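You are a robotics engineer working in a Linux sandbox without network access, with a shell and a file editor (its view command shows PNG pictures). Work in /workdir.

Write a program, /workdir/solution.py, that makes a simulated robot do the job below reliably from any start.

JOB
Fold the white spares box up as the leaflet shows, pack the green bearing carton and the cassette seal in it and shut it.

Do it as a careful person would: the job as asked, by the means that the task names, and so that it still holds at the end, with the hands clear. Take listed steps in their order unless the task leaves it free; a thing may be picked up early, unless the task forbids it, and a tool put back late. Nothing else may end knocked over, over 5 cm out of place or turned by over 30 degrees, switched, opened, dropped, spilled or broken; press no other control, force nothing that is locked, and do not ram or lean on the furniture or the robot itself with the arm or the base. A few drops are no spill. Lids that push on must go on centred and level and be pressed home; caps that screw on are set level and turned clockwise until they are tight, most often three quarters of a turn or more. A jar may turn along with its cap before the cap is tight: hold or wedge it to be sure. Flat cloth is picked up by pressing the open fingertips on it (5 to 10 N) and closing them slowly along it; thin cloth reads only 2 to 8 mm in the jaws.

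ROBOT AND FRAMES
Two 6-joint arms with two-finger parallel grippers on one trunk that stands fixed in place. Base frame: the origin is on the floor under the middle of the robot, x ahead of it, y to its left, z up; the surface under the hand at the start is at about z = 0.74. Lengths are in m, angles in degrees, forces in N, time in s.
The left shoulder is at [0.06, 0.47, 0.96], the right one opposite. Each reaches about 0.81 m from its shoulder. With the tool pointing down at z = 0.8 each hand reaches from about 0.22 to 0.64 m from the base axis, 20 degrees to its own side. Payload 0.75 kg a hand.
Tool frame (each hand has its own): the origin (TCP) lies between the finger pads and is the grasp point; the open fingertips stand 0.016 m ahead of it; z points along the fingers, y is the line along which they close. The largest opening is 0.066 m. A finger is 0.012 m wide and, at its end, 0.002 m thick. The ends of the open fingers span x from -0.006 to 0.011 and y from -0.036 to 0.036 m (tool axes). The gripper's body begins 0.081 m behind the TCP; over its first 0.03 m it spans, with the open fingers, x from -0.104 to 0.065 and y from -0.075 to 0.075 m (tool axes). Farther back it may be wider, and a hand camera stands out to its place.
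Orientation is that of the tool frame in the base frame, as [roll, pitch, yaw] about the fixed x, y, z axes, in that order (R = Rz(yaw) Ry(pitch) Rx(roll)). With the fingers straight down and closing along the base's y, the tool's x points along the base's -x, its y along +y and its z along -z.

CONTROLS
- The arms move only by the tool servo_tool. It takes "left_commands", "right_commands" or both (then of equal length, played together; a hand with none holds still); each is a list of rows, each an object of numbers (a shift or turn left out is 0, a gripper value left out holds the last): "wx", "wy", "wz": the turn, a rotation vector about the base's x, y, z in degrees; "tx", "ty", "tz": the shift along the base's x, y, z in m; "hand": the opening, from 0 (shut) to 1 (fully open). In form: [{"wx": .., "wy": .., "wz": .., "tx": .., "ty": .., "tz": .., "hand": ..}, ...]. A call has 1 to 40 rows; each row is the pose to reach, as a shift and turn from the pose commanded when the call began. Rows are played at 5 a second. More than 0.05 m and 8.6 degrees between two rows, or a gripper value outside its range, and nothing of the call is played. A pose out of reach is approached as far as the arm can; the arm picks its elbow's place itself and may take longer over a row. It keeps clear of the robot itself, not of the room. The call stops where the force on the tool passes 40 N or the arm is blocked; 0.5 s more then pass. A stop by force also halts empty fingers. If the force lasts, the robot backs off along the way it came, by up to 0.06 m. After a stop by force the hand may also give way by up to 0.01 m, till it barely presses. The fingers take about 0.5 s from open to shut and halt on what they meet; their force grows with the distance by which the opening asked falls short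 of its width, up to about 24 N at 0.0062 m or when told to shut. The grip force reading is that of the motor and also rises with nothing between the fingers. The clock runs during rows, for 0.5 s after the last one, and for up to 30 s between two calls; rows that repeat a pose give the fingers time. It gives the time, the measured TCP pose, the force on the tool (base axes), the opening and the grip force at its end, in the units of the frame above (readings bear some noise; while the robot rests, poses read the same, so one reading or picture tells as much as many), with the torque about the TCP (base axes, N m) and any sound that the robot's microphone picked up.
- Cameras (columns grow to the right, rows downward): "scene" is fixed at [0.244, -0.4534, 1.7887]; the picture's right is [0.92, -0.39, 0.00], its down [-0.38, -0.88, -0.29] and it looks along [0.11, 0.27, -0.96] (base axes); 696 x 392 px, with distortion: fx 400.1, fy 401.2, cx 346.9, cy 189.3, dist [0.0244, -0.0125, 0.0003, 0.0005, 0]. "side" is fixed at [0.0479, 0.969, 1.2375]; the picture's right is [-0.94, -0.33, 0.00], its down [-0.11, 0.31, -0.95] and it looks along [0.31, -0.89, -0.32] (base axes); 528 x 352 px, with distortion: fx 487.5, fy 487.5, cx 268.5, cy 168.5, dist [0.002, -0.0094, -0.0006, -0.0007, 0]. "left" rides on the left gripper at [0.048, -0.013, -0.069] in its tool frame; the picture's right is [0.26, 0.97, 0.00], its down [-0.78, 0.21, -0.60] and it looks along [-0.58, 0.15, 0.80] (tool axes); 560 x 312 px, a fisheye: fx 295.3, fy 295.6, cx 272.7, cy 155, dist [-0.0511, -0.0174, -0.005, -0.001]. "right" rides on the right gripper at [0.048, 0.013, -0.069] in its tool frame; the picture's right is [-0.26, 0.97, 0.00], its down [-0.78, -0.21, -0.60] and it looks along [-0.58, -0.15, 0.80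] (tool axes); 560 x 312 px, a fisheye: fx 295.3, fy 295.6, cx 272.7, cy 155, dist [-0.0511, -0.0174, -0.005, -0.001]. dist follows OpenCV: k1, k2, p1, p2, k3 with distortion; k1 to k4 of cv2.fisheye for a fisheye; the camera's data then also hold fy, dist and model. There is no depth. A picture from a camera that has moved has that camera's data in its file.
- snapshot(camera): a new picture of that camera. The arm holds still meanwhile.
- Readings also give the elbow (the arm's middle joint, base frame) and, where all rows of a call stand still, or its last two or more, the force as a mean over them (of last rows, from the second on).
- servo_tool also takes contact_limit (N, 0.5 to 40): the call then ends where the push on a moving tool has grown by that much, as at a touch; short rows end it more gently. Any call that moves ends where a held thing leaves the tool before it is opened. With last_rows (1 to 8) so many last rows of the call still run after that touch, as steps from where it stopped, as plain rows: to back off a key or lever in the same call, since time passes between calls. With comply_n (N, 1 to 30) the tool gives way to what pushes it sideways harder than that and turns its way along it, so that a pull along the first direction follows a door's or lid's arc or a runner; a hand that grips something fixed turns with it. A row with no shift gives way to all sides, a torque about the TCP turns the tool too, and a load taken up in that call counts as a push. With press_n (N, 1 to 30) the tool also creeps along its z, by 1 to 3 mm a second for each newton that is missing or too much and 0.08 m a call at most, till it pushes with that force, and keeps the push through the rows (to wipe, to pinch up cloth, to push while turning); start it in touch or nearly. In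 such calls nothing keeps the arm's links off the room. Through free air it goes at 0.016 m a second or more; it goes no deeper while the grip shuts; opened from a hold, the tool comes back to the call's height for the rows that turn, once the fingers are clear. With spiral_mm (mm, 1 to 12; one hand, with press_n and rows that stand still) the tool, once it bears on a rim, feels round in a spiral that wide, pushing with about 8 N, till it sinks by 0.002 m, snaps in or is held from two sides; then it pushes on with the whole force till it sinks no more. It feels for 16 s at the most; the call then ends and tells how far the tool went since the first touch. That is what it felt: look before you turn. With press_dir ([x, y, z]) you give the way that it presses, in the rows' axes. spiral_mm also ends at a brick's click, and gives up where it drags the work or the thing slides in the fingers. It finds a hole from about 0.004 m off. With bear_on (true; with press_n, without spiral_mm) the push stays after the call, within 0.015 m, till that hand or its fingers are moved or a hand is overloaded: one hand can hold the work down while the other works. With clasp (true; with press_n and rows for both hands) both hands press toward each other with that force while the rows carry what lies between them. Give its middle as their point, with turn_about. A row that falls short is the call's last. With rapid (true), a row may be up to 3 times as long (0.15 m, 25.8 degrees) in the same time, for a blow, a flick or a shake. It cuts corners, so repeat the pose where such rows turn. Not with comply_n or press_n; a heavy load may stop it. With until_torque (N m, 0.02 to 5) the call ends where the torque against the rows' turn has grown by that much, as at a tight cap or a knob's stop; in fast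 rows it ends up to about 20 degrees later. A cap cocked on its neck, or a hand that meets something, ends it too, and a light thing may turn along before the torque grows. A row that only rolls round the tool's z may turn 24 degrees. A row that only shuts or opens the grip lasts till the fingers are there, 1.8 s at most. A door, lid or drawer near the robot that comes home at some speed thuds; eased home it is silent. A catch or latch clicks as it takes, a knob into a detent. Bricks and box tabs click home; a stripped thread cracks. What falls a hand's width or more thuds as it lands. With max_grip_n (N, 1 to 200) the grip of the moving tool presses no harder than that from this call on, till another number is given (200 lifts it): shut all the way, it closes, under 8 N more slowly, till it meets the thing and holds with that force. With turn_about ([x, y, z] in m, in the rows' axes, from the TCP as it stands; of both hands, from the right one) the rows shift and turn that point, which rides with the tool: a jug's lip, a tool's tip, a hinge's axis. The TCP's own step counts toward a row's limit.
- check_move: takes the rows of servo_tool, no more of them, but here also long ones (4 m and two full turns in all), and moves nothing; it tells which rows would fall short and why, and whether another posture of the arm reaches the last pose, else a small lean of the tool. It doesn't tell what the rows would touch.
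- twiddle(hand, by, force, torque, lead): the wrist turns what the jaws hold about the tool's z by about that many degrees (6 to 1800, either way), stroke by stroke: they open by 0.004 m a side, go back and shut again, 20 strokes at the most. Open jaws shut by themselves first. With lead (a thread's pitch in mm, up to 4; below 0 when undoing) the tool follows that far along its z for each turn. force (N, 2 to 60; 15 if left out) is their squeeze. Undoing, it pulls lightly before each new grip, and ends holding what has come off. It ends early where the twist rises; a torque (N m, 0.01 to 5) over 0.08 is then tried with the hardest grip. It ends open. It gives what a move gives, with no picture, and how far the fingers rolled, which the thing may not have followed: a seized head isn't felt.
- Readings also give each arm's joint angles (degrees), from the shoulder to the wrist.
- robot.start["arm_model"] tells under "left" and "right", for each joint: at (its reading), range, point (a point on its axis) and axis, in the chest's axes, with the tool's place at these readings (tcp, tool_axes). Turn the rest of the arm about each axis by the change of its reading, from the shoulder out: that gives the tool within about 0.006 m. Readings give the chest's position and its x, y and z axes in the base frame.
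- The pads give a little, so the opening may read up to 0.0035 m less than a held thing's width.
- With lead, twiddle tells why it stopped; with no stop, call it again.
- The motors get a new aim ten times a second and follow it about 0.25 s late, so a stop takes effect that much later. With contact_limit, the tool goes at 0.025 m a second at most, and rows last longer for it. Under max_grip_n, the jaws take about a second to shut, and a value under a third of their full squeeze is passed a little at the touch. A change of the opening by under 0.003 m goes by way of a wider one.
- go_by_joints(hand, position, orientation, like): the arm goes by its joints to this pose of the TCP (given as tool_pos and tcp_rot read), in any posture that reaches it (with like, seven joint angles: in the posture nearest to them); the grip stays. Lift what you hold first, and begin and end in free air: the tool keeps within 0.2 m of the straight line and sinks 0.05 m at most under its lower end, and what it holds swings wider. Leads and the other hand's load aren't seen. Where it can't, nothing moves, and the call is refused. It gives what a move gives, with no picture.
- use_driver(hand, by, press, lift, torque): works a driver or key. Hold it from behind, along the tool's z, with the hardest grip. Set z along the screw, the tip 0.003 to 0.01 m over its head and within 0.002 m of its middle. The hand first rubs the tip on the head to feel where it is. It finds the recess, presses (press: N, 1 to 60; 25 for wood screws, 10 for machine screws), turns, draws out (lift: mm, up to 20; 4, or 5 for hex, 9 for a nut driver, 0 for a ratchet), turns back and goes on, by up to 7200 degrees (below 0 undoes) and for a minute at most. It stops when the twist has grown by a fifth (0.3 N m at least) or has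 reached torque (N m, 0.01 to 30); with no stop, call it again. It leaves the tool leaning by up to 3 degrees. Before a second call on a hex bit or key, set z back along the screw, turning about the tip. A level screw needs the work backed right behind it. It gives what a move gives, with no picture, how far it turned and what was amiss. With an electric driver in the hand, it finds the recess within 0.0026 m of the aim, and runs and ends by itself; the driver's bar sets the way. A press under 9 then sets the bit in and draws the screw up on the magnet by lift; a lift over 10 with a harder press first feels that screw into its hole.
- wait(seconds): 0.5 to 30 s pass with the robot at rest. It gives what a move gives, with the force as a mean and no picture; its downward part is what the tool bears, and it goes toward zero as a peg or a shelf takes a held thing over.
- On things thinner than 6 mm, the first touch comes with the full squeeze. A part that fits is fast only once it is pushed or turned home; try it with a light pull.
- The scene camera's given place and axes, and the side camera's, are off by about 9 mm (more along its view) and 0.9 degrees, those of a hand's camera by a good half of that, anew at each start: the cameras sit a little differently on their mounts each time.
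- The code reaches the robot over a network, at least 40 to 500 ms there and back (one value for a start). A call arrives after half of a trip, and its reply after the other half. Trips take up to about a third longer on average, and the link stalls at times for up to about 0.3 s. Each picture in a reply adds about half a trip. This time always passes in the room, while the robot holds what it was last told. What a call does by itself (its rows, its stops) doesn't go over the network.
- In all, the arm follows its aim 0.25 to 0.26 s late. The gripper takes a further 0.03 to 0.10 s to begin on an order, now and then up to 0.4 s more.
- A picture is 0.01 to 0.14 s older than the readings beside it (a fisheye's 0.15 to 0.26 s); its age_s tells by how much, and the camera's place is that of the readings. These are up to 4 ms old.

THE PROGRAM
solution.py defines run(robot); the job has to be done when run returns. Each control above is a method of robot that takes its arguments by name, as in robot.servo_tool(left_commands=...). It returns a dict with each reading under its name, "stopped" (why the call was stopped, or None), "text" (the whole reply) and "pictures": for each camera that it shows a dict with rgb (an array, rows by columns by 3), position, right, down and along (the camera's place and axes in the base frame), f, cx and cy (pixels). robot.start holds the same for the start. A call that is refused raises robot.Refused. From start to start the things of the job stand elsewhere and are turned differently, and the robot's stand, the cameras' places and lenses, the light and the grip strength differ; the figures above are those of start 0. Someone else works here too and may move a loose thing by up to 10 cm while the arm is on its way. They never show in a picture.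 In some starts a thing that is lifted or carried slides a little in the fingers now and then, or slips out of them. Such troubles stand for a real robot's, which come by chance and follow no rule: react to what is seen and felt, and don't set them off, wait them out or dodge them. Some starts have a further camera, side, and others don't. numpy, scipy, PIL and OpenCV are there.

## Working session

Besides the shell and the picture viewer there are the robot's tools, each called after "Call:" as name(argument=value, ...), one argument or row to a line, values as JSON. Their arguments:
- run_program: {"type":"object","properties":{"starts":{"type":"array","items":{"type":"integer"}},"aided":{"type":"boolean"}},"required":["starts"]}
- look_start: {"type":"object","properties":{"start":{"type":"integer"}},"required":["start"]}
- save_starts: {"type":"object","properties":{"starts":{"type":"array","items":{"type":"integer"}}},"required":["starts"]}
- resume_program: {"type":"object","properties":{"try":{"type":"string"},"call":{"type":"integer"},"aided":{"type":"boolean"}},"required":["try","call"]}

Start 0 reads:
time_s: 0.0
left_tool_pos: [0.3314, 0.1221, 1.0201]
left_tcp_rot: [179.3, -0.5, 179.8]
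left_force: [-0.1, -0.4, 0.0]
left_torque: [0.02, 0.02, 0.01]
left_width: 0.0661
left_grasp_force: 0.0
left_joint angles: [52.1, 16.9, 0.0, 75.0, 0.0, 89.0, 51.8]
left_elbow: [0.1489, 0.3561, 1.23]
right_tool_pos: [0.4884, -0.3421, 0.9737]
right_tcp_rot: [-179.7, -0.8, -179.9]
right_force: [0.4, 0.2, -0.7]
right_torque: [-0.01, -0.04, 0.01]
right_width: 0.0661
right_grasp_force: 0.0
right_joint angles: [16.6, 19.0, 0.0, 80.7, 0.0, 81.1, 16.4]
right_elbow: [0.2081, -0.426, 1.224]
chest position: [0.0, 0.0002, 0.9599]
chest axes: [[1.0, 0.0, 0.0], [0.0, 1.0, 0.0], [0.0, 0.0, 1.0]]
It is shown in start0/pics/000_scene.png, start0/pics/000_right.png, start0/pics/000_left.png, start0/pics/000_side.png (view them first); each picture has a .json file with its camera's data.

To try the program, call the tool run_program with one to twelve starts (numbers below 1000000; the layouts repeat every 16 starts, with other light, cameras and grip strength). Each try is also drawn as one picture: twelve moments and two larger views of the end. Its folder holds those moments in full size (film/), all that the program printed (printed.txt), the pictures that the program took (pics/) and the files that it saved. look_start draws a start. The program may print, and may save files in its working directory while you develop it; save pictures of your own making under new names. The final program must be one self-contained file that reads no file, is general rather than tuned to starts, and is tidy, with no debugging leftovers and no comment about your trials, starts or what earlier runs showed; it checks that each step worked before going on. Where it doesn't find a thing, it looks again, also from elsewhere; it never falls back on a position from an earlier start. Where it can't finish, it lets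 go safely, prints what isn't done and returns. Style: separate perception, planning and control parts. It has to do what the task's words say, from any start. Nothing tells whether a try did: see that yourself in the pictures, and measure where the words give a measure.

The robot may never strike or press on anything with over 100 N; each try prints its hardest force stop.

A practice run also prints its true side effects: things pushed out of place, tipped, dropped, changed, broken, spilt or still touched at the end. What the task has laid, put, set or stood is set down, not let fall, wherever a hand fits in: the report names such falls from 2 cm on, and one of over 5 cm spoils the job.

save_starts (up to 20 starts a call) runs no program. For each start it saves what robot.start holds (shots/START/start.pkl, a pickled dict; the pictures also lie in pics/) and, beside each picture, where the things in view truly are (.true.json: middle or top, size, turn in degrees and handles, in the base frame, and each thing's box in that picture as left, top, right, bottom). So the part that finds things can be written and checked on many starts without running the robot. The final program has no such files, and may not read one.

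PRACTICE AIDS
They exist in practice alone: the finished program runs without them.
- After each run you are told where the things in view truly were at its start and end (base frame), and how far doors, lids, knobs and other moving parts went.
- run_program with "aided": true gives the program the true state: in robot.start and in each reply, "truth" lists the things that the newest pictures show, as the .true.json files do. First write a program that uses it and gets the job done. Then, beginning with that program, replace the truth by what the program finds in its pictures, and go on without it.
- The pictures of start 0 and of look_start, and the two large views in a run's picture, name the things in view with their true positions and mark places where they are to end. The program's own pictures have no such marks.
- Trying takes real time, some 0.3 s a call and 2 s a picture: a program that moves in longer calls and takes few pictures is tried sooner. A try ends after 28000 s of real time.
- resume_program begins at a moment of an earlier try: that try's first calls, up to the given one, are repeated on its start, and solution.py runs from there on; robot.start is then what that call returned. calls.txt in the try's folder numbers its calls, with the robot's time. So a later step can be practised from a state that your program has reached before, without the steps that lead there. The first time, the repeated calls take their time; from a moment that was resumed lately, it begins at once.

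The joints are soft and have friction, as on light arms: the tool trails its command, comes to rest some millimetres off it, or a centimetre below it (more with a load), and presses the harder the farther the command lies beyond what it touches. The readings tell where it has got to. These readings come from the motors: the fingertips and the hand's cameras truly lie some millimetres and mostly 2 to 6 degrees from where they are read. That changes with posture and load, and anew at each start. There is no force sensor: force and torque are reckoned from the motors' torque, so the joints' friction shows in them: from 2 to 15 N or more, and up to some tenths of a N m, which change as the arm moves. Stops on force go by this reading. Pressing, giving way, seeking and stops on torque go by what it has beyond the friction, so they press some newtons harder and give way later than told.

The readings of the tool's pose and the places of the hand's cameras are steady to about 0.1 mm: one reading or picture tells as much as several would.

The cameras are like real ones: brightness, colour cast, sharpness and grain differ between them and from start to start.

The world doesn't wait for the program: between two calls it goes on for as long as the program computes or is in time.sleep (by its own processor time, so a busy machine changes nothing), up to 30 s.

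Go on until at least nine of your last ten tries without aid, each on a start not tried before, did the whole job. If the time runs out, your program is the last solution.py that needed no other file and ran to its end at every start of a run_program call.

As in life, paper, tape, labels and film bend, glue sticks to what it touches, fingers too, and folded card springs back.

```bash
cd /workdir; ls -laR . | head -50; for f in start0/pics/*.json; do echo $f; cat $f; echo; done; nproc; free -g; python -V; pip list 2>/dev/null
```

```text
.:
total 16
drwxr-xr-x  4 agent agent 4096 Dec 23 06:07 .
drwxr-xr-x 22 root  root  4096 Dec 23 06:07 ..
drwxr-xr-x  2 agent agent 4096 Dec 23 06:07 pics
drwxr-xr-x  3 agent agent 4096 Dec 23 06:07 start0

./pics:
total 8
drwxr-xr-x 2 agent agent 4096 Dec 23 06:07 .
drwxr-xr-x 4 agent agent 4096 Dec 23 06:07 ..

./start0:
total 12
drwxr-xr-x 3 agent agent 4096 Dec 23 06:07 .
drwxr-xr-x 4 agent agent 4096 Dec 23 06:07 ..
drwxr-xr-x 2 agent agent 4096 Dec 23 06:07 pics

./start0/pics:
total 1188
drwxr-xr-x 2 agent agent   4096 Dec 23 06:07 .
drwxr-xr-x 3 agent agent   4096 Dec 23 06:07 ..
-rw-r--r-- 1 agent agent    273 Jan  1  1970 000_left.json
-rw-r--r-- 1 agent agent 254021 Jan  1  1970 000_left.png
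-rw-r--r-- 1 agent agent    278 Jan  1  1970 000_right.json
-rw-r--r-- 1 agent agent 286725 Jan  1  1970 000_right.png
-rw-r--r-- 1 agent agent    273 Jan  1  1970 000_scene.json
-rw-r--r-- 1 agent agent 356059 Jan  1  1970 000_scene.png
-rw-r--r-- 1 agent agent    276 Jan  1  1970 000_side.json
-rw-r--r-- 1 agent agent 286186 Jan  1  1970 000_side.png
start0/pics/000_left.json
{"position": [0.2845, 0.1089, 1.0891], "right": [-0.252, 0.9676, 0.0125], "down": [0.782, 0.1961, 0.5917], "along": [0.5701, 0.1588, -0.8061], "f": 295.3, "cx": 272.7, "cy": 155.0, "fy": 295.6, "dist": [-0.0511, -0.0174, -0.005, -0.001], "model": "fisheye", "age_s": 0.181}
start0/pics/000_right.json
{"position": [0.4408, -0.3291, 1.0435], "right": [0.2543, 0.9671, -0.0088], "down": [0.7842, -0.2008, 0.5872], "along": [0.5661, -0.1561, -0.8094], "f": 295.3, "cx": 272.7, "cy": 155.0, "fy": 295.6, "dist": [-0.0511, -0.0174, -0.005, -0.001], "model": "fisheye", "age_s": 0.227}
start0/pics/000_scene.json
{"position": [0.244, -0.4534, 1.7887], "right": [0.9194, -0.3934, 0.0], "down": [-0.3766, -0.88, -0.2894], "along": [0.1138, 0.266, -0.9572], "f": 400.1, "cx": 346.9, "cy": 189.3, "fy": 401.2, "dist": [0.0244, -0.0125, 0.0003, 0.0005, 0], "model": "radial", "age_s": 0.022}
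start0/pics/000_side.json
{"position": [0.0479, 0.969, 1.2375], "right": [-0.9438, -0.3304, 0.0], "down": [-0.1071, 0.3061, -0.946], "along": [0.3125, -0.8928, -0.3243], "f": 487.5, "cx": 268.5, "cy": 168.5, "fy": 487.5, "dist": [0.002, -0.0094, -0.0006, -0.0007, 0], "model": "radial", "age_s": 0.027}
2
               total        used        free      shared  buff/cache   available
Mem:               3           0           3           0           0           3
Swap:              0           0           0
Python 3.13.15
```

View /workdir/start0/pics/000_scene.png

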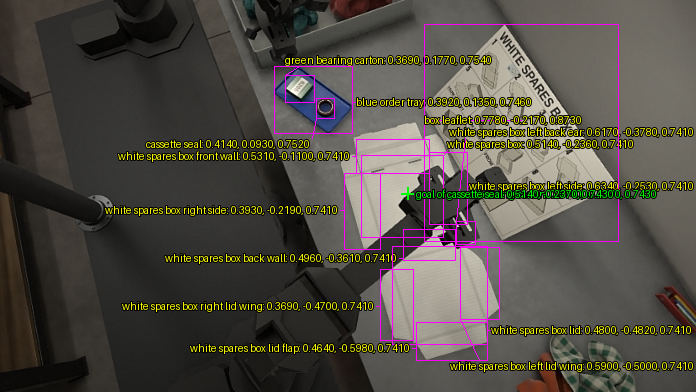

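View /workdir/start0/pics/000_right.png

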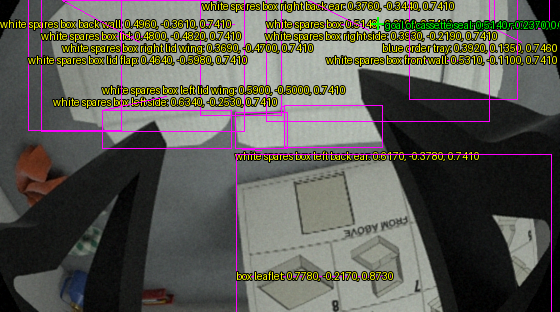

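View /workdir/start0/pics/000_left.png

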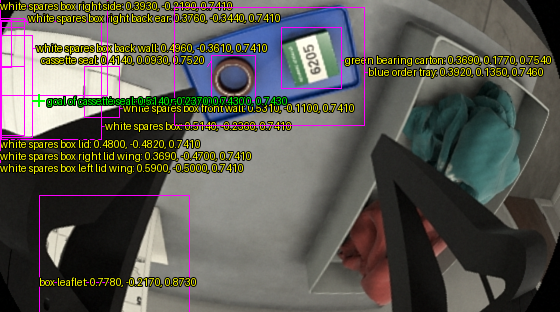

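View /workdir/start0/pics/000_side.png

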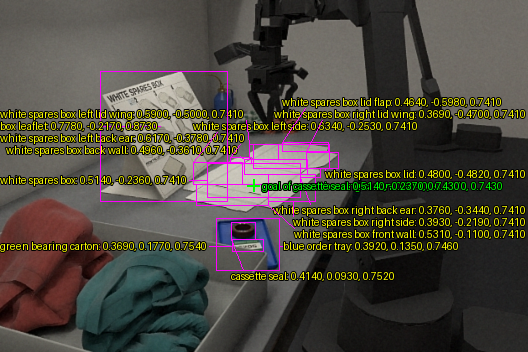

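Call:
save_starts(
  starts=[0,1,2,3,4,5,6,7,8,9,10,11,12,13,14,15],
)

```text
shots/0: start.pkl, pics/000_scene.true.json, pics/000_right.true.json, pics/000_left.true.json, pics/000_side.true.json
shots/1: start.pkl, pics/000_scene.true.json, pics/000_right.true.json, pics/000_left.true.json, pics/000_side.true.json
shots/2: start.pkl, pics/000_scene.true.json, pics/000_right.true.json, pics/000_left.true.json, pics/000_side.true.json
shots/3: start.pkl, pics/000_scene.true.json, pics/000_right.true.json, pics/000_left.true.json, pics/000_side.true.json
shots/4: start.pkl, pics/000_scene.true.json, pics/000_right.true.json, pics/000_left.true.json, pics/000_side.true.json
shots/5: start.pkl, pics/000_scene.true.json, pics/000_right.true.json, pics/000_left.true.json, pics/000_side.true.json
shots/6: start.pkl, pics/000_scene.true.json, pics/000_right.true.json, pics/000_left.true.json, pics/000_side.true.json
shots/7: start.pkl, pics/000_scene.true.json, pics/000_right.true.json, pics/000_left.true.json, pics/000_side.true.json
shots/8: start.pkl, pics/000_scene.true.json, pics/000_right.true.json, pics/000_left.true.json, pics/000_side.true.json
shots/9: start.pkl, pics/000_scene.true.json, pics/000_right.true.json, pics/000_left.true.json, pics/000_side.true.json
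shots/10: start.pkl, pics/000_scene.true.json, pics/000_right.true.json, pics/000_left.true.json, pics/000_side.true.json
shots/11: start.pkl, pics/000_scene.true.json, pics/000_right.true.json, pics/000_left.true.json, pics/000_side.true.json
shots/12: start.pkl, pics/000_scene.true.json, pics/000_right.true.json, pics/000_left.true.json, pics/000_side.true.json
shots/13: start.pkl, pics/000_scene.true.json, pics/000_right.true.json, pics/000_left.true.json, pics/000_side.true.json
shots/14: start.pkl, pics/000_scene.true.json, pics/000_right.true.json, pics/000_left.true.json, pics/000_side.true.json
shots/15: start.pkl, pics/000_scene.true.json, pics/000_right.true.json, pics/000_left.true.json, pics/000_side.true.json
```

```bash
cd /workdir; ls shots/0 shots/0/pics; python -c "
import json,pickle
d=json.load(open('shots/0/pics/000_scene.true.json'))
for t in (d if isinstance(d,list) else [d]): print(json.dumps(t))
s=pickle.load(open('shots/0/start.pkl','rb'))
for k,v in s.items():
    if k=='pictures': print(k,{a:list(b.keys()) for a,b in v.items()})
    else: print(k,v)
"; python -c "import numpy,scipy,cv2,PIL;print(numpy.__version__,scipy.__version__,cv2.__version__,PIL.__version__)"; python -c "import matplotlib" ; python -c "import mujoco"
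```

```text
shots/0:
pics
start.pkl

shots/0/pics:
000_left.json
000_left.png
000_left.true.json
000_right.json
000_right.png
000_right.true.json
000_scene.json
000_scene.png
000_scene.true.json
000_side.json
000_side.png
000_side.true.json
{"time_s": 0.0, "things": [{"name": "white spares box", "centre": [0.514, -0.236, 0.741], "size": [0.193, 0.203, 0.003], "yaw": 172.0, "tilt": 0, "foot_top_z": [0.74, 0.743], "box": [361, 155, 443, 237]}, {"name": "green bearing carton", "centre": [0.369, 0.177, 0.754], "size": [0.056, 0.056, 0.02], "yaw": -149.0, "tilt": 0, "foot_top_z": [0.744, 0.764], "box": [285, 75, 314, 102]}, {"name": "white spares box inside", "top": [0.514, -0.237, 0.743], "size": [0.166, 0.166], "yaw": 172.0}, {"name": "cassette seal", "centre": [0.414, 0.093, 0.752], "size": [0.053, 0.053, 0.016], "yaw": 28.0, "tilt": 0, "foot_top_z": [0.744, 0.76], "box": [316, 98, 334, 118]}, {"name": "white spares box back wall", "centre": [0.496, -0.361, 0.741], "moves": "turns", "axis": [-0.99, 0.14, 0.0], "pivot": [0.5, -0.336, 0.741], "now": -0.0, "shut_open": [90.0, 0.0], "box": [403, 229, 455, 260]}, {"name": "white spares box right back ear", "centre": [0.376, -0.344, 0.741], "handles": [[0.377, -0.366, 0.741]], "moves": "turns", "axis": [-0.99, 0.14, 0.0], "pivot": [0.379, -0.316, 0.741], "now": 0.0, "shut_open": [90.0, 0.0]}, {"name": "white spares box left back ear", "centre": [0.617, -0.378, 0.741], "handles": [[0.604, -0.397, 0.741]], "moves": "turns", "axis": [-0.99, 0.14, 0.0], "pivot": [0.621, -0.35, 0.741], "now": 0.0, "shut_open": [90.0, 0.0], "box": [456, 221, 475, 244]}, {"name": "white spares box lid", "centre": [0.48, -0.482, 0.741], "moves": "turns", "axis": [-0.99, 0.14, 0.0], "pivot": [0.493, -0.386, 0.741], "now": 0.0, "shut_open": [90.0, 0.0],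 "box": [392, 246, 487, 344]}, {"name": "white spares box right side", "centre": [0.393, -0.219, 0.741], "moves": "turns", "axis": [0.14, 0.99, 0.0], "pivot": [0.418, -0.222, 0.741], "now": 0.0, "shut_open": [90.0, 0.0], "box": [344, 173, 380, 249]}, {"name": "blue order tray", "centre": [0.392, 0.135, 0.746], "size": [0.11, 0.21, 0.012], "yaw": -152.0, "tilt": 0, "foot_top_z": [0.74, 0.752], "box": [274, 66, 352, 133]}, {"name": "white spares box left side", "centre": [0.634, -0.253, 0.741], "moves": "turns", "axis": [-0.14, -0.99, 0.0], "pivot": [0.609, -0.249, 0.741], "now": 0.0, "shut_open": [90.0, 0.0], "box": [429, 152, 467, 224]}, {"name": "white spares box right lid wing", "centre": [0.369, -0.47, 0.741], "handles": [[0.353, -0.479, 0.741]], "moves": "turns", "axis": [0.14, 0.99, 0.0], "pivot": [0.389, -0.469, 0.741], "now": 0.0, "shut_open": [90.0, 0.0], "box": [380, 269, 413, 340]}, {"name": "white spares box left lid wing", "centre": [0.59, -0.5, 0.741], "handles": [[0.602, -0.514, 0.741]], "moves": "turns", "axis": [-0.14, -0.99, 0.0], "pivot": [0.571, -0.494, 0.741], "now": 0.0, "shut_open": [90.0, 0.0], "box": [460, 247, 499, 319]}, {"name": "white spares box front wall", "centre": [0.531, -0.11, 0.741], "moves": "turns", "axis": [0.99, -0.14, 0.0], "pivot": [0.528, -0.135, 0.741], "now": -0.0, "shut_open": [90.0, 0.0], "box": [356, 139, 429, 173]}, {"name": "box leaflet", "centre": [0.778, -0.217, 0.873], "size": [0.42, 0.193, 0.265], "yaw": -88.0, "tilt": 0, "foot_top_z": [0.74, 1.005], "box": [424, 24, 618, 241]}, {"name": "white spares box lid flap", "centre": [0.464, -0.598, 0.741], "handles": [[0.462, -0.611, 0.741]], "moves": "turns", "axis": [-0.99, 0.14, 0.0], "pivot": [0.466, -0.577, 0.741], "now": 0.0, "shut_open": [90.0, 0.0], "box": [416, 322,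 487, 360]}]}
stopped None
text time_s: 0.0
left_tool_pos: [0.3314, 0.1221, 1.0201]
left_tcp_rot: [179.3, -0.5, 179.8]
left_force: [-0.1, -0.4, 0.0]
left_torque: [0.02, 0.02, 0.01]
left_width: 0.0661
left_grasp_force: 0.0
left_joint angles: [52.1, 16.9, 0.0, 75.0, 0.0, 89.0, 51.8]
left_elbow: [0.1489, 0.3561, 1.23]
right_tool_pos: [0.4884, -0.3421, 0.9737]
right_tcp_rot: [-179.7, -0.8, -179.9]
right_force: [0.4, 0.2, -0.7]
right_torque: [-0.01, -0.04, 0.01]
right_width: 0.0661
right_grasp_force: 0.0
right_joint angles: [16.6, 19.0, 0.0, 80.7, 0.0, 81.1, 16.4]
right_elbow: [0.2081, -0.426, 1.224]
chest position: [0.0, 0.0002, 0.9599]
chest axes: [[1.0, 0.0, 0.0], [0.0, 1.0, 0.0], [0.0, 0.0, 1.0]]
time_s 0.0
left_tool_pos [0.3314, 0.1221, 1.0201]
left_tcp_rot [179.3, -0.5, 179.8]
left_force [-0.1, -0.4, 0.0]
left_torque [0.02, 0.02, 0.01]
left_width 0.0661
left_grasp_force 0.0
left_joint angles [52.1, 16.9, 0.0, 75.0, 0.0, 89.0, 51.8]
left_elbow [0.1489, 0.3561, 1.23]
right_tool_pos [0.4884, -0.3421, 0.9737]
right_tcp_rot [-179.7, -0.8, -179.9]
right_force [0.4, 0.2, -0.7]
right_torque [-0.01, -0.04, 0.01]
right_width 0.0661
right_grasp_force 0.0
right_joint angles [16.6, 19.0, 0.0, 80.7, 0.0, 81.1, 16.4]
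right_elbow [0.2081, -0.426, 1.224]
chest position [0.0, 0.0002, 0.9599]
chest axes [[1.0, 0.0, 0.0], [0.0, 1.0, 0.0], [0.0, 0.0, 1.0]]
pictures {'scene': ['position', 'right', 'down', 'along', 'f', 'cx', 'cy', 'fy', 'dist', 'model', 'age_s', 'rgb'], 'right': ['position', 'right', 'down', 'along', 'f', 'cx', 'cy', 'fy', 'dist', 'model', 'age_s', 'rgb'], 'left': ['position', 'right', 'down', 'along', 'f', 'cx', 'cy', 'fy', 'dist', 'model', 'age_s', 'rgb'], 'side': ['position', 'right', 'down', 'along', 'f', 'cx', 'cy', 'fy', 'dist', 'model', 'age_s', 'rgb']}
arm_model {'left': {'at': [52.06, 16.91, 0.0, 75.0, 0.03, 88.95, 51.83], 'range': [[-175.0, 175.0], [-104.0, 70.0], [0.0, 0.0], [2.0, 178.0], [-175.0, 175.0], [-105.0, 126.0], [-175.0, 175.0]], 'point': [[0.06, 0.47, -0.048], [0.06, 0.47, 0.0], [0.06, 0.47, 0.0], [0.1487, 0.3563, 0.2697], [0.2716, 0.1986, 0.2631], [0.333, 0.1198, 0.2597], [0.332, 0.121, 0.155]], 'axis': [[0.0, 0.0, -1.0], [0.7886, 0.6149, 0.0], [0.0, 0.0, 0.0], [0.7886, 0.6149, 0.0], [-0.6145, 0.7882, 0.0332], [0.7886, 0.6149, -0.0004], [0.0095, -0.0115, 0.9999]], 'slides': [False, False, False, False, False, False, False], 'tcp': [0.3312, 0.1221, 0.06], 'tool_axes': [[-1.0, 0.0032, 0.0088], [0.0033, 0.9999, 0.0115], [-0.0087, 0.0115, -0.9999]]}, 'right': {'at': [16.64, 19.05, 0.0, 80.68, -0.02, 81.11, 16.45], 'range': [[-175.0, 175.0], [-104.0, 70.0], [0.0, 0.0], [2.0, 178.0], [-175.0, 175.0], [-105.0, 126.0], [-175.0, 175.0]], 'point': [[0.06, -0.47, -0.0481], [0.06, -0.47, 0.0], [0.06, -0.47, 0.0], [0.2077, -0.4258, 0.2641], [0.3966, -0.3694, 0.2303], [0.491, -0.3412, 0.2134], [0.4896, -0.3416, 0.1087]], 'axis': [[0.0, 0.0, 1.0], [-0.2864, 0.9581, 0.0], [0.0, 0.0, 0.0], [-0.2864, 0.9581, 0.0], [0.9443, 0.2822, -0.169], [-0.2864, 0.9581, -0.0003], [-0.014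, -0.0045, -0.9999]], 'slides': [False, False, False, False, False, False, False], 'tcp': [0.4883, -0.3421, 0.0137], 'tool_axes': [[-0.9999, -0.0026, 0.0132], [-0.0027, 1.0, -0.0044], [-0.0132, -0.0045, -0.9999]]}}
2.3.5 1.16.1 4.12.0 12.3.0Traceback (most recent call last):
  File "<string>", line 1, in <module>
    import matplotlib
ModuleNotFoundError: No module named 'matplotlib'
```

```bash
cd /workdir; mkdir -p tmp; python -c "
import cv2,numpy as np
for k in range(4):
    ims=[cv2.imread(f'shots/{i}/pics/000_scene.png') for i in range(4*k,4*k+4)]
    print([i.shape for i in ims])
    cv2.imwrite(f'tmp/m{k}.png',np.vstack([np.hstack(ims[:2]),np.hstack(ims[2:])]))
"
```

```text
[(392, 696, 3), (392, 696, 3), (392, 696, 3), (392, 696, 3)]
[(392, 696, 3), (392, 696, 3), (392, 696, 3), (392, 696, 3)]
[(392, 696, 3), (392, 696, 3), (392, 696, 3), (392, 696, 3)]
[(392, 696, 3), (392, 696, 3), (392, 696, 3), (392, 696, 3)]
```

View /workdir/tmp/m0.png

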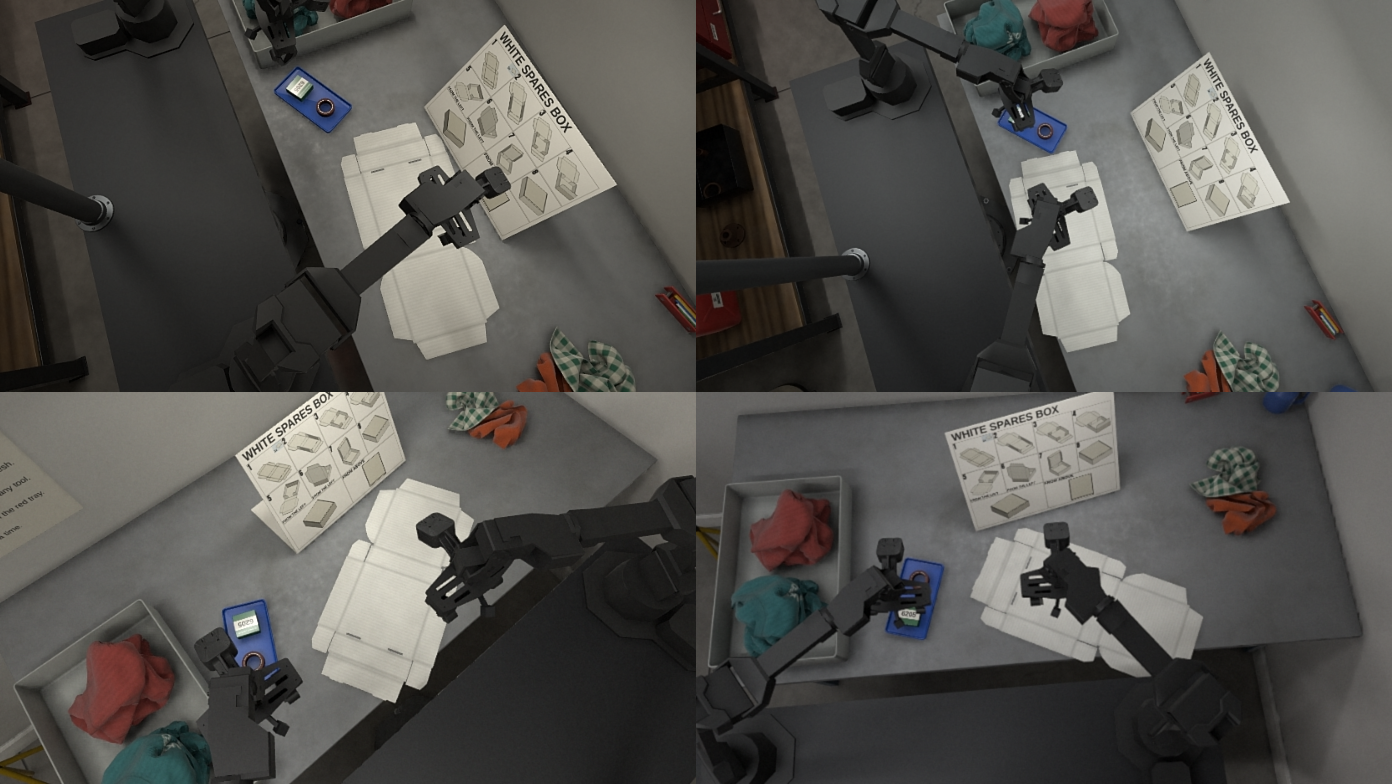

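View /workdir/tmp/m1.png

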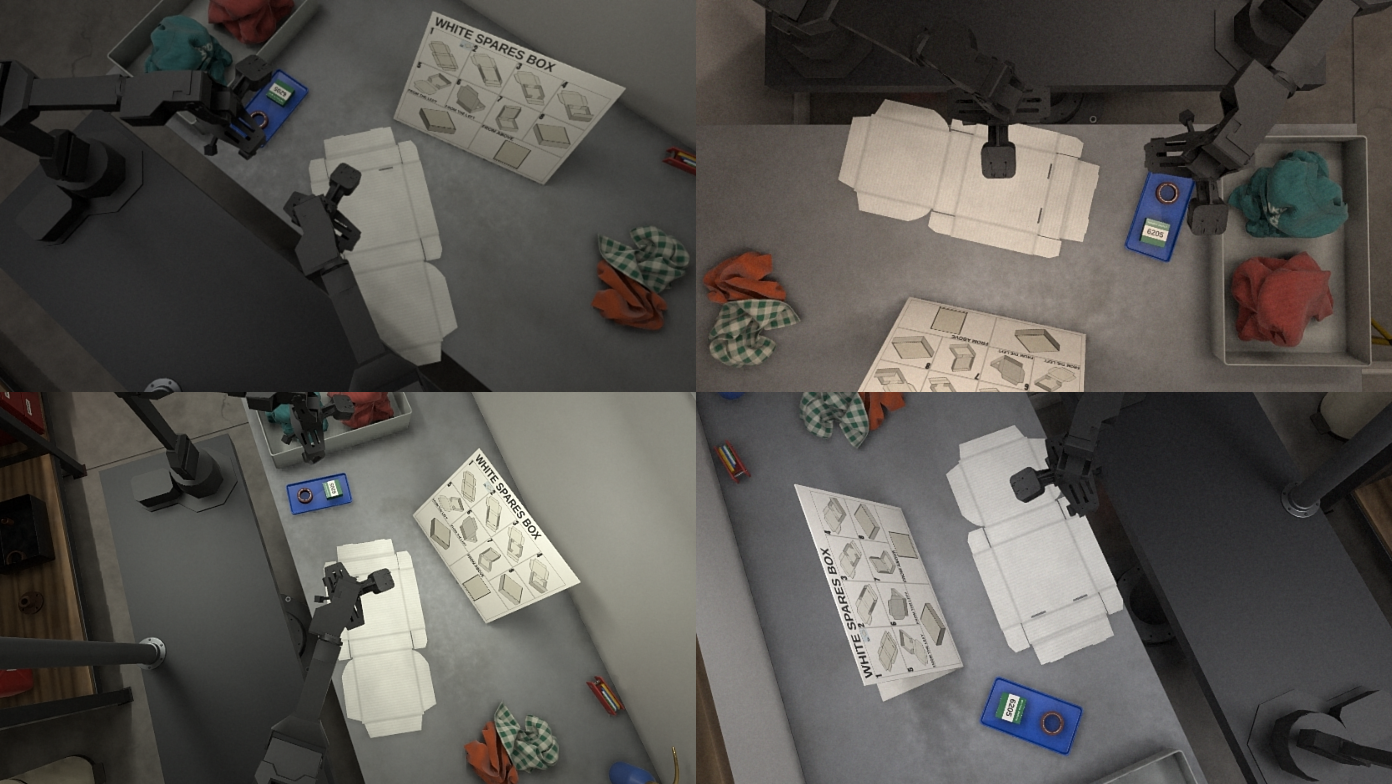

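View /workdir/tmp/m2.png

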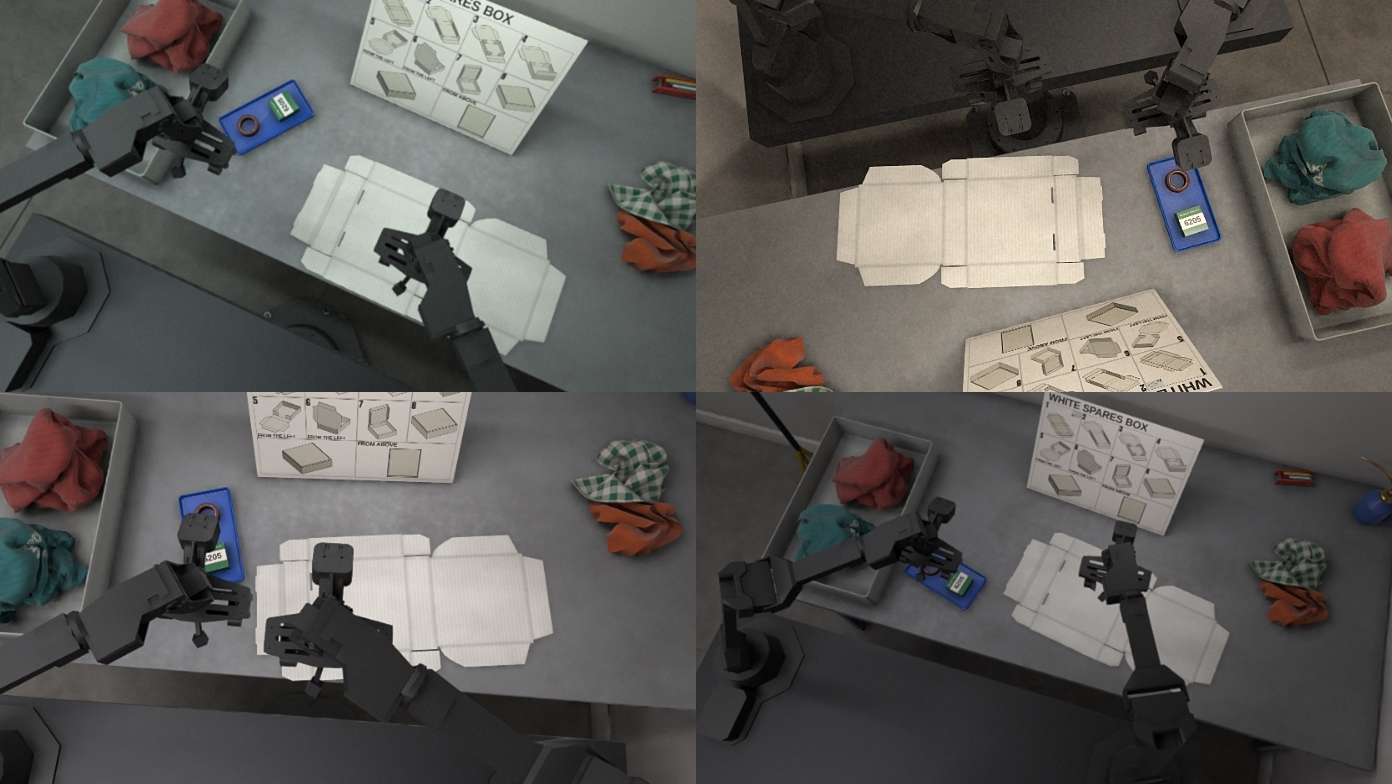

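View /workdir/tmp/m3.png

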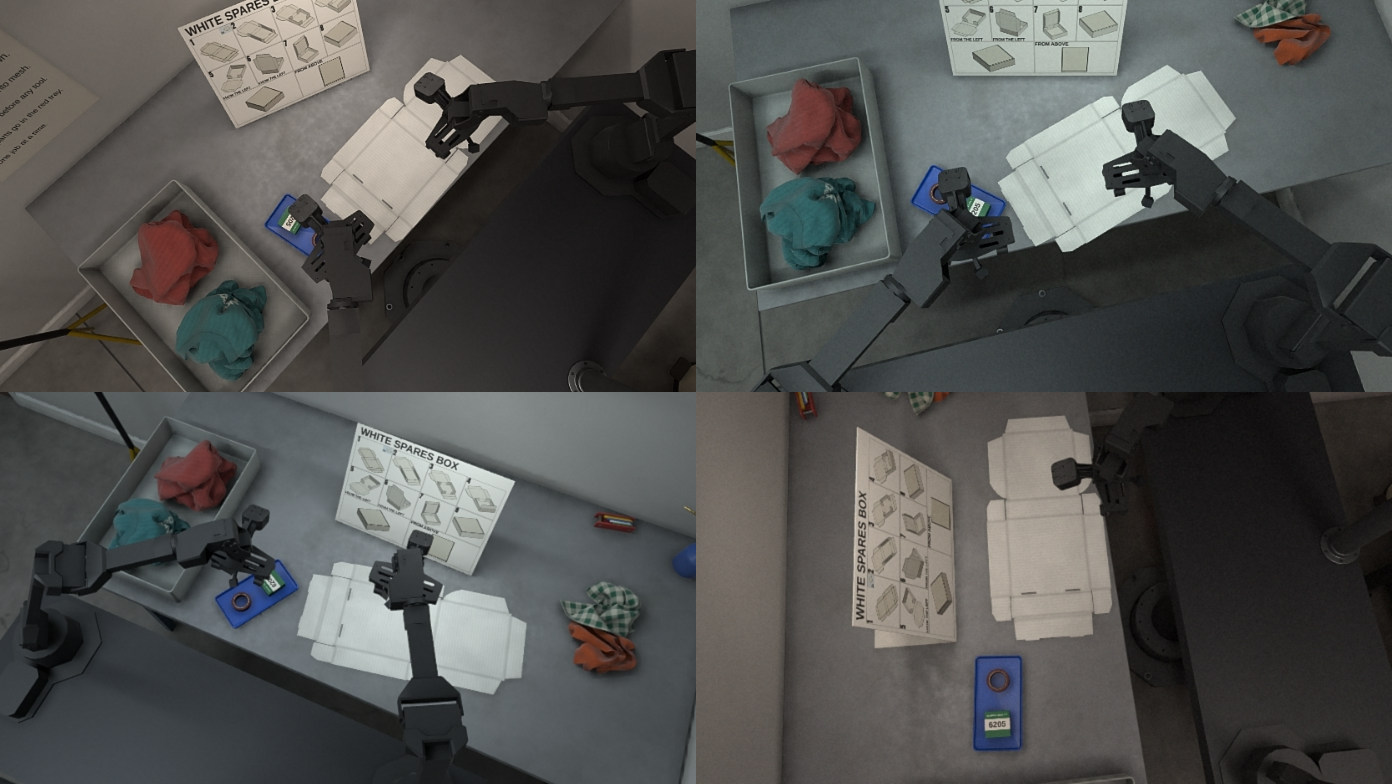

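```bash
cd /workdir; python -c "
import importlib.metadata as m
print(sorted((d.metadata['Name'],d.version) for d in m.distributions()))
"; which gcc g++ cc
```

```text
[('PyOpenGL', '3.1.10'), ('absl-py', '2.2.2'), ('etils', '1.12.0'), ('fsspec', '2024.12.0'), ('glfw', '2.10.0'), ('importlib_resources', '6.4.4'), ('mujoco', '3.10.0'), ('numpy', '2.3.5'), ('opencv-python-headless', '4.12.0.88'), ('pillow', '12.3.0'), ('scipy', '1.16.1'), ('typing_extensions', '4.15.0'), ('zipp', '3.21.0')]which: no gcc in (/usr/local/sbin:/usr/local/bin:/usr/sbin:/usr/bin:/sbin:/bin)
which: no g++ in (/usr/local/sbin:/usr/local/bin:/usr/sbin:/usr/bin:/sbin:/bin)
which: no cc in (/usr/local/sbin:/usr/local/bin:/usr/sbin:/usr/bin:/sbin:/bin)
```

```bash
cd /workdir; python -c "
import json,pickle,glob,numpy as np
for i in range(16):
    T={}
    for f in glob.glob(f'shots/{i}/pics/*.true.json'):
        for t in json.load(open(f))['things']: T[t['name']]=t
    s=pickle.load(open(f'shots/{i}/start.pkl','rb'))
    def g(n):
        t=T.get(n)
        return (t['centre'],t['size'],t['yaw']) if t else None
    print(i,'box',g('white spares box'),'cart',g('green bearing carton'),'seal',g('cassette seal'))
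    print('   tray',g('blue order tray'),'leaf',g('box leaflet'),'cam',s['pictures']['scene']['position'],s['pictures']['scene']['f'],list(s['pictures']), s['chest position'],s['arm_model']['left']['point'][1])
    if i==0 or i==7: 
        for k,v in T.items(): print('      ',k,{a:b for a,b in v.items() if a not in('name','box')})
"
```

```text
0 box ([0.514, -0.236, 0.741], [0.193, 0.203, 0.003], 172.0) cart ([0.369, 0.177, 0.754], [0.056, 0.056, 0.02], -149.0) seal ([0.414, 0.093, 0.752], [0.053, 0.053, 0.016], 28.0)
   tray ([0.392, 0.135, 0.746], [0.11, 0.21, 0.012], -152.0) leaf ([0.778, -0.217, 0.873], [0.42, 0.193, 0.265], -88.0) cam [ 0.244  -0.4534  1.7887] 400.1 ['scene', 'right', 'left', 'side'] [0.0, 0.0002, 0.9599] [0.06, 0.47, 0.0]
       white spares box {'centre': [0.514, -0.236, 0.741], 'size': [0.193, 0.203, 0.003], 'yaw': 172.0, 'tilt': 0, 'foot_top_z': [0.74, 0.743]}
       green bearing carton {'centre': [0.369, 0.177, 0.754], 'size': [0.056, 0.056, 0.02], 'yaw': -149.0, 'tilt': 0, 'foot_top_z': [0.744, 0.764]}
       white spares box inside {'top': [0.514, -0.237, 0.743], 'size': [0.166, 0.166], 'yaw': 172.0}
       cassette seal {'centre': [0.414, 0.093, 0.752], 'size': [0.053, 0.053, 0.016], 'yaw': 28.0, 'tilt': 0, 'foot_top_z': [0.744, 0.76]}
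       white spares box back wall {'centre': [0.496, -0.361, 0.741], 'moves': 'turns', 'axis': [-0.99, 0.14, 0.0], 'pivot': [0.5, -0.336, 0.741], 'now': -0.0, 'shut_open': [90.0, 0.0]}
       white spares box right back ear {'centre': [0.376, -0.344, 0.741], 'handles': [[0.377, -0.366, 0.741]], 'moves': 'turns', 'axis': [-0.99, 0.14, 0.0], 'pivot': [0.379, -0.316, 0.741], 'now': 0.0, 'shut_open': [90.0, 0.0]}
       white spares box left back ear {'centre': [0.617, -0.378, 0.741], 'handles': [[0.604, -0.397, 0.741]], 'moves': 'turns', 'axis': [-0.99, 0.14, 0.0], 'pivot': [0.621, -0.35, 0.741], 'now': 0.0, 'shut_open': [90.0, 0.0]}
       white spares box lid {'centre': [0.48, -0.482, 0.741], 'moves': 'turns', 'axis': [-0.99, 0.14, 0.0], 'pivot': [0.493, -0.386, 0.741], 'now': 0.0, 'shut_open': [90.0, 0.0]}
       white spares box right side {'centre': [0.393, -0.219, 0.741], 'moves': 'turns', 'axis': [0.14, 0.99, 0.0], 'pivot': [0.418, -0.222, 0.741], 'now': 0.0, 'shut_open': [90.0, 0.0]}
       blue order tray {'centre': [0.392, 0.135, 0.746], 'size': [0.11, 0.21, 0.012], 'yaw': -152.0, 'tilt': 0, 'foot_top_z': [0.74, 0.752]}
       white spares box left side {'centre': [0.634, -0.253, 0.741], 'moves': 'turns', 'axis': [-0.14, -0.99, 0.0], 'pivot': [0.609, -0.249, 0.741], 'now': 0.0, 'shut_open': [90.0, 0.0]}
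       white spares box right lid wing {'centre': [0.369, -0.47, 0.741], 'handles': [[0.353, -0.479, 0.741]], 'moves': 'turns', 'axis': [0.14, 0.99, 0.0], 'pivot': [0.389, -0.469, 0.741], 'now': 0.0, 'shut_open': [90.0, 0.0]}
       white spares box left lid wing {'centre': [0.59, -0.5, 0.741], 'handles': [[0.602, -0.514, 0.741]], 'moves': 'turns', 'axis': [-0.14, -0.99, 0.0], 'pivot': [0.571, -0.494, 0.741], 'now': 0.0, 'shut_open': [90.0, 0.0]}
       white spares box front wall {'centre': [0.531, -0.11, 0.741], 'moves': 'turns', 'axis': [0.99, -0.14, 0.0], 'pivot': [0.528, -0.135, 0.741], 'now': -0.0, 'shut_open': [90.0, 0.0]}
       box leaflet {'centre': [0.778, -0.217, 0.873], 'size': [0.42, 0.193, 0.265], 'yaw': -88.0, 'tilt': 0, 'foot_top_z': [0.74, 1.005]}
       white spares box lid flap {'centre': [0.464, -0.598, 0.741], 'handles': [[0.462, -0.611, 0.741]], 'moves': 'turns', 'axis': [-0.99, 0.14, 0.0], 'pivot': [0.466, -0.577, 0.741], 'now': 0.0, 'shut_open': [90.0, 0.0]}
1 box ([0.394, -0.088, 0.741], [0.193, 0.203, 0.003], 171.0) cart ([0.385, 0.269, 0.754], [0.056, 0.056, 0.02], -137.0) seal ([0.446, 0.195, 0.752], [0.053, 0.053, 0.016], 40.0)
   tray ([0.415, 0.232, 0.746], [0.11, 0.21, 0.012], -140.0) leaf None cam [ 0.305  -0.1551  1.8144] 340.9 ['scene', 'right', 'left', 'side'] [0.0, -0.0, 0.96] [0.06, 0.47, 0.0]
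2 box ([0.404, -0.057, 0.741], [0.193, 0.203, 0.003], -151.0) cart ([0.59, 0.235, 0.754], [0.056, 0.056, 0.02], 68.0) seal ([0.503, 0.275, 0.752], [0.053, 0.053, 0.016], -115.0)
   tray ([0.547, 0.255, 0.746], [0.11, 0.21, 0.012], 65.0) leaf None cam [0.1941 0.2208 1.756 ] 422.2 ['scene', 'right', 'left', 'side'] [-0.0001, -0.0002, 0.96] [0.06, 0.47, 0.0]
3 box ([0.424, -0.259, 0.741], [0.193, 0.203, 0.003], 155.0) cart ([0.393, 0.124, 0.754], [0.056, 0.056, 0.02], -103.0) seal ([0.486, 0.098, 0.752], [0.053, 0.053, 0.016], 74.0)
   tray ([0.439, 0.111, 0.746], [0.11, 0.21, 0.012], -106.0) leaf None cam [ 0.0523 -0.215   2.1285] 536.2 ['scene', 'right', 'left', 'side'] [-0.0001, 0.0, 0.9603] [0.06, 0.47, 0.0]
4 box ([0.414, -0.09, 0.741], [0.193, 0.203, 0.003], 140.0) cart ([0.505, 0.299, 0.754], [0.056, 0.056, 0.02], 95.0) seal ([0.409, 0.296, 0.752], [0.053, 0.053, 0.016], -88.0)
   tray None leaf None cam [ 0.2322 -0.1879  1.8224] 422.5 ['scene', 'right', 'left', 'side'] [-0.0001, 0.0001, 0.9601] [0.06, 0.47, 0.0]
5 box ([0.387, -0.089, 0.741], [0.193, 0.203, 0.003], 167.0) cart ([0.499, 0.257, 0.754], [0.056, 0.056, 0.02], 74.0) seal ([0.408, 0.287, 0.752], [0.053, 0.053, 0.016], -109.0)
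   tray ([0.453, 0.272, 0.746], [0.11, 0.21, 0.012], 71.0) leaf None cam [0.4305 0.0082 1.8494] 465.5 ['scene', 'right', 'left', 'side'] [0.0, -0.0002, 0.9602] [0.06, 0.47, 0.0]
6 box ([0.446, -0.064, 0.741], [0.193, 0.203, 0.003], 169.0) cart ([0.445, 0.346, 0.754], [0.056, 0.056, 0.02], 87.0) seal ([0.35, 0.356, 0.752], [0.053, 0.053, 0.016], -96.0)
   tray ([0.397, 0.351, 0.746], [0.11, 0.21, 0.012], 84.0) leaf None cam [ 0.3082 -0.1817  1.811 ] 340.1 ['scene', 'right', 'left', 'side'] [-0.0001, -0.0, 0.9599] [0.06, 0.47, 0.0]
7 box ([0.389, -0.094, 0.741], [0.193, 0.203, 0.003], 180.0) cart ([0.58, 0.174, 0.754], [0.056, 0.056, 0.02], 51.0) seal ([0.509, 0.238, 0.752], [0.053, 0.053, 0.016], -132.0)
   tray None leaf None cam [0.5469 0.2274 1.9732] 536.2 ['scene', 'right', 'left', 'side'] [0.0002, 0.0, 0.96] [0.06, 0.47, 0.0]
       white spares box {'centre': [0.389, -0.094, 0.741], 'size': [0.193, 0.203, 0.003], 'yaw': 180.0, 'tilt': 0, 'foot_top_z': [0.74, 0.743]}
       green bearing carton {'centre': [0.58, 0.174, 0.754], 'size': [0.056, 0.056, 0.02], 'yaw': 51.0, 'tilt': 0, 'foot_top_z': [0.744, 0.764]}
       white spares box inside {'top': [0.389, -0.096, 0.743], 'size': [0.166, 0.166], 'yaw': 180.0}
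       cassette seal {'centre': [0.509, 0.238, 0.752], 'size': [0.053, 0.053, 0.016], 'yaw': -132.0, 'tilt': 0, 'foot_top_z': [0.744, 0.76]}
       teal t-shirt {'centre': [0.423, 0.552, 0.794], 'corners': [[0.318, 0.625, 0.767], [0.418, 0.429, 0.757], [0.507, 0.48, 0.759], [0.459, 0.655, 0.817]], 'top_z': 0.881, 'own_corners': [[0.483, 0.559, 0.746], [0.472, 0.585, 0.745], [0.504, 0.553, 0.758], [0.461, 0.648, 0.783]], 'lies_open': 0.1, 'neck': [0.403, 0.602, 0.848]}
       white spares box right side {'centre': [0.267, -0.093, 0.741], 'moves': 'turns', 'axis': [0.01, 1.0, 0.0], 'pivot': [0.293, -0.093, 0.741], 'now': 0.0, 'shut_open': [90.0, 0.0]}
       white spares box right back ear {'centre': [0.267, -0.219, 0.741], 'handles': [[0.271, -0.241, 0.741]], 'moves': 'turns', 'axis': [-1.0, 0.01, 0.0], 'pivot': [0.266, -0.191, 0.741], 'now': 0.0, 'shut_open': [90.0, 0.0]}
       white spares box back wall {'centre': [0.388, -0.221, 0.741], 'moves': 'turns', 'axis': [-1.0, 0.01, 0.0], 'pivot': [0.388, -0.196, 0.741], 'now': -0.0, 'shut_open': [90.0, 0.0]}
       white spares box right front ear {'centre': [0.269, 0.034, 0.741], 'handles': [[0.273, 0.057, 0.741]], 'moves': 'turns', 'axis': [1.0, -0.01, 0.0], 'pivot': [0.268, 0.005, 0.741], 'now': -0.0, 'shut_open': [90.0, 0.0]}
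       white spares box front wall {'centre': [0.39, 0.033, 0.741], 'moves': 'turns', 'axis': [1.0, -0.01, 0.0], 'pivot': [0.39, 0.008, 0.741], 'now': -0.0, 'shut_open': [90.0, 0.0]}
       white spares box left side {'centre': [0.511, -0.095, 0.741], 'moves': 'turns', 'axis': [-0.01, -1.0, 0.0], 'pivot': [0.486, -0.095, 0.741], 'now': 0.0, 'shut_open': [90.0, 0.0]}
       white spares box left back ear {'centre': [0.51, -0.221, 0.741], 'handles': [[0.499, -0.243, 0.741]], 'moves': 'turns', 'axis': [-1.0, 0.01, 0.0], 'pivot': [0.511, -0.193, 0.741], 'now': 0.0, 'shut_open': [90.0, 0.0]}
       white spares box right lid wing {'centre': [0.275, -0.345, 0.741], 'handles': [[0.261, -0.356, 0.741]], 'moves': 'turns', 'axis': [0.01, 1.0, 0.0], 'pivot': [0.295, -0.342, 0.741], 'now': 0.0, 'shut_open': [90.0, 0.0]}
       white spares box lid {'centre': [0.387, -0.342, 0.741], 'moves': 'turns', 'axis': [-1.0, 0.01, 0.0], 'pivot': [0.388, -0.246, 0.741], 'now': 0.0, 'shut_open': [90.0, 0.0]}
       grey laundry tote {'centre': [0.53, 0.54, 0.782], 'size': [0.49, 0.31, 0.085], 'yaw': 180.0, 'tilt': 0, 'foot_top_z': [0.74, 0.825]}
       white spares box wall top {'centre': [0.39, 0.061, 0.741], 'moves': 'turns', 'axis': [1.0, -0.01, 0.0], 'pivot': [0.39, 0.058, 0.741], 'now': -0.0, 'shut_open': [90.0, 0.0]}
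8 box ([0.447, -0.102, 0.741], [0.193, 0.203, 0.003], 179.0) cart ([0.63, 0.25, 0.754], [0.056, 0.056, 0.02], 57.0) seal ([0.553, 0.307, 0.752], [0.053, 0.053, 0.016], -126.0)
   tray ([0.591, 0.278, 0.746], [0.11, 0.21, 0.012], 54.0) leaf None cam [ 0.2725 -0.0928  1.7872] 462.7 ['scene', 'right', 'left', 'side'] [-0.0002, 0.0001, 0.9601] [0.06, 0.47, 0.0]
9 box ([0.45, -0.102, 0.741], [0.193, 0.203, 0.003], 170.0) cart ([0.541, 0.289, 0.754], [0.056, 0.056, 0.02], 96.0) seal ([0.445, 0.284, 0.752], [0.053, 0.053, 0.016], -87.0)
   tray ([0.493, 0.287, 0.746], [0.11, 0.21, 0.012], 93.0) leaf None cam [ 0.5918 -0.0587  1.7856] 461.3 ['scene', 'right', 'left', 'side'] [0.0001, -0.0001, 0.9601] [0.06, 0.47, 0.0]
10 box ([0.402, -0.127, 0.741], [0.193, 0.203, 0.003], -173.0) cart ([0.475, 0.177, 0.754], [0.056, 0.056, 0.02], -71.0) seal ([0.567, 0.203, 0.752], [0.053, 0.053, 0.016], 106.0)
   tray ([0.521, 0.19, 0.746], [0.11, 0.21, 0.012], -74.0) leaf None cam [ 0.204  -0.1143  1.7619] 507.3 ['scene', 'right', 'left', 'side'] [-0.0, -0.0, 0.9599] [0.06, 0.47, 0.0]
11 box ([0.476, -0.253, 0.741], [0.193, 0.203, 0.003], 171.0) cart ([0.411, 0.088, 0.754], [0.056, 0.056, 0.02], -12.0) seal ([0.436, 0.18, 0.752], [0.053, 0.053, 0.016], 165.0)
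   tray ([0.423, 0.134, 0.746], [0.11, 0.21, 0.012], -15.0) leaf None cam [ 0.0158 -0.2763  2.1319] 536.2 ['scene', 'right', 'left', 'side'] [-0.0001, 0.0001, 0.96] [0.06, 0.47, 0.0]
12 box ([0.446, -0.098, 0.741], [0.193, 0.203, 0.003], -178.0) cart ([0.545, 0.205, 0.754], [0.056, 0.056, 0.02], 103.0) seal ([0.45, 0.188, 0.752], [0.053, 0.053, 0.016], -80.0)
   tray ([0.497, 0.196, 0.746], [0.11, 0.21, 0.012], 100.0) leaf None cam [0.3454 0.1956 1.7774] 384.6 ['scene', 'right', 'left', 'side'] [0.0, -0.0001, 0.9601] [0.06, 0.47, 0.0]
13 box ([0.493, -0.195, 0.741], [0.193, 0.203, 0.003], -162.0) cart ([0.456, 0.095, 0.754], [0.056, 0.056, 0.02], -37.0) seal ([0.518, 0.168, 0.752], [0.053, 0.053, 0.016], 140.0)
   tray ([0.487, 0.131, 0.746], [0.11, 0.21, 0.012], -40.0) leaf None cam [ 0.2607 -0.0298  1.7897] 432.4 ['scene', 'right', 'left', 'side'] [0.0002, 0.0001, 0.9601] [0.06, 0.47, 0.0]
14 box ([0.461, -0.232, 0.741], [0.193, 0.203, 0.003], -169.0) cart ([0.437, 0.081, 0.754], [0.056, 0.056, 0.02], 61.0) seal ([0.356, 0.131, 0.752], [0.053, 0.053, 0.016], -122.0)
   tray ([0.396, 0.106, 0.746], [0.11, 0.21, 0.012], 58.0) leaf None cam [ 1.000e-04 -3.461e-01  2.124e+00] 536.2 ['scene', 'right', 'left', 'side'] [-0.0, -0.0001, 0.9602] [0.06, 0.47, 0.0]
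15 box ([0.452, -0.087, 0.741], [0.193, 0.203, 0.003], 178.0) cart ([0.61, 0.301, 0.754], [0.056, 0.056, 0.02], 177.0) seal ([0.601, 0.205, 0.752], [0.053, 0.053, 0.016], -6.0)
   tray None leaf None cam [0.5002 0.3263 1.9737] 516.9 ['scene', 'right', 'left', 'side'] [-0.0, 0.0001, 0.96] [0.06, 0.47, 0.0]
```

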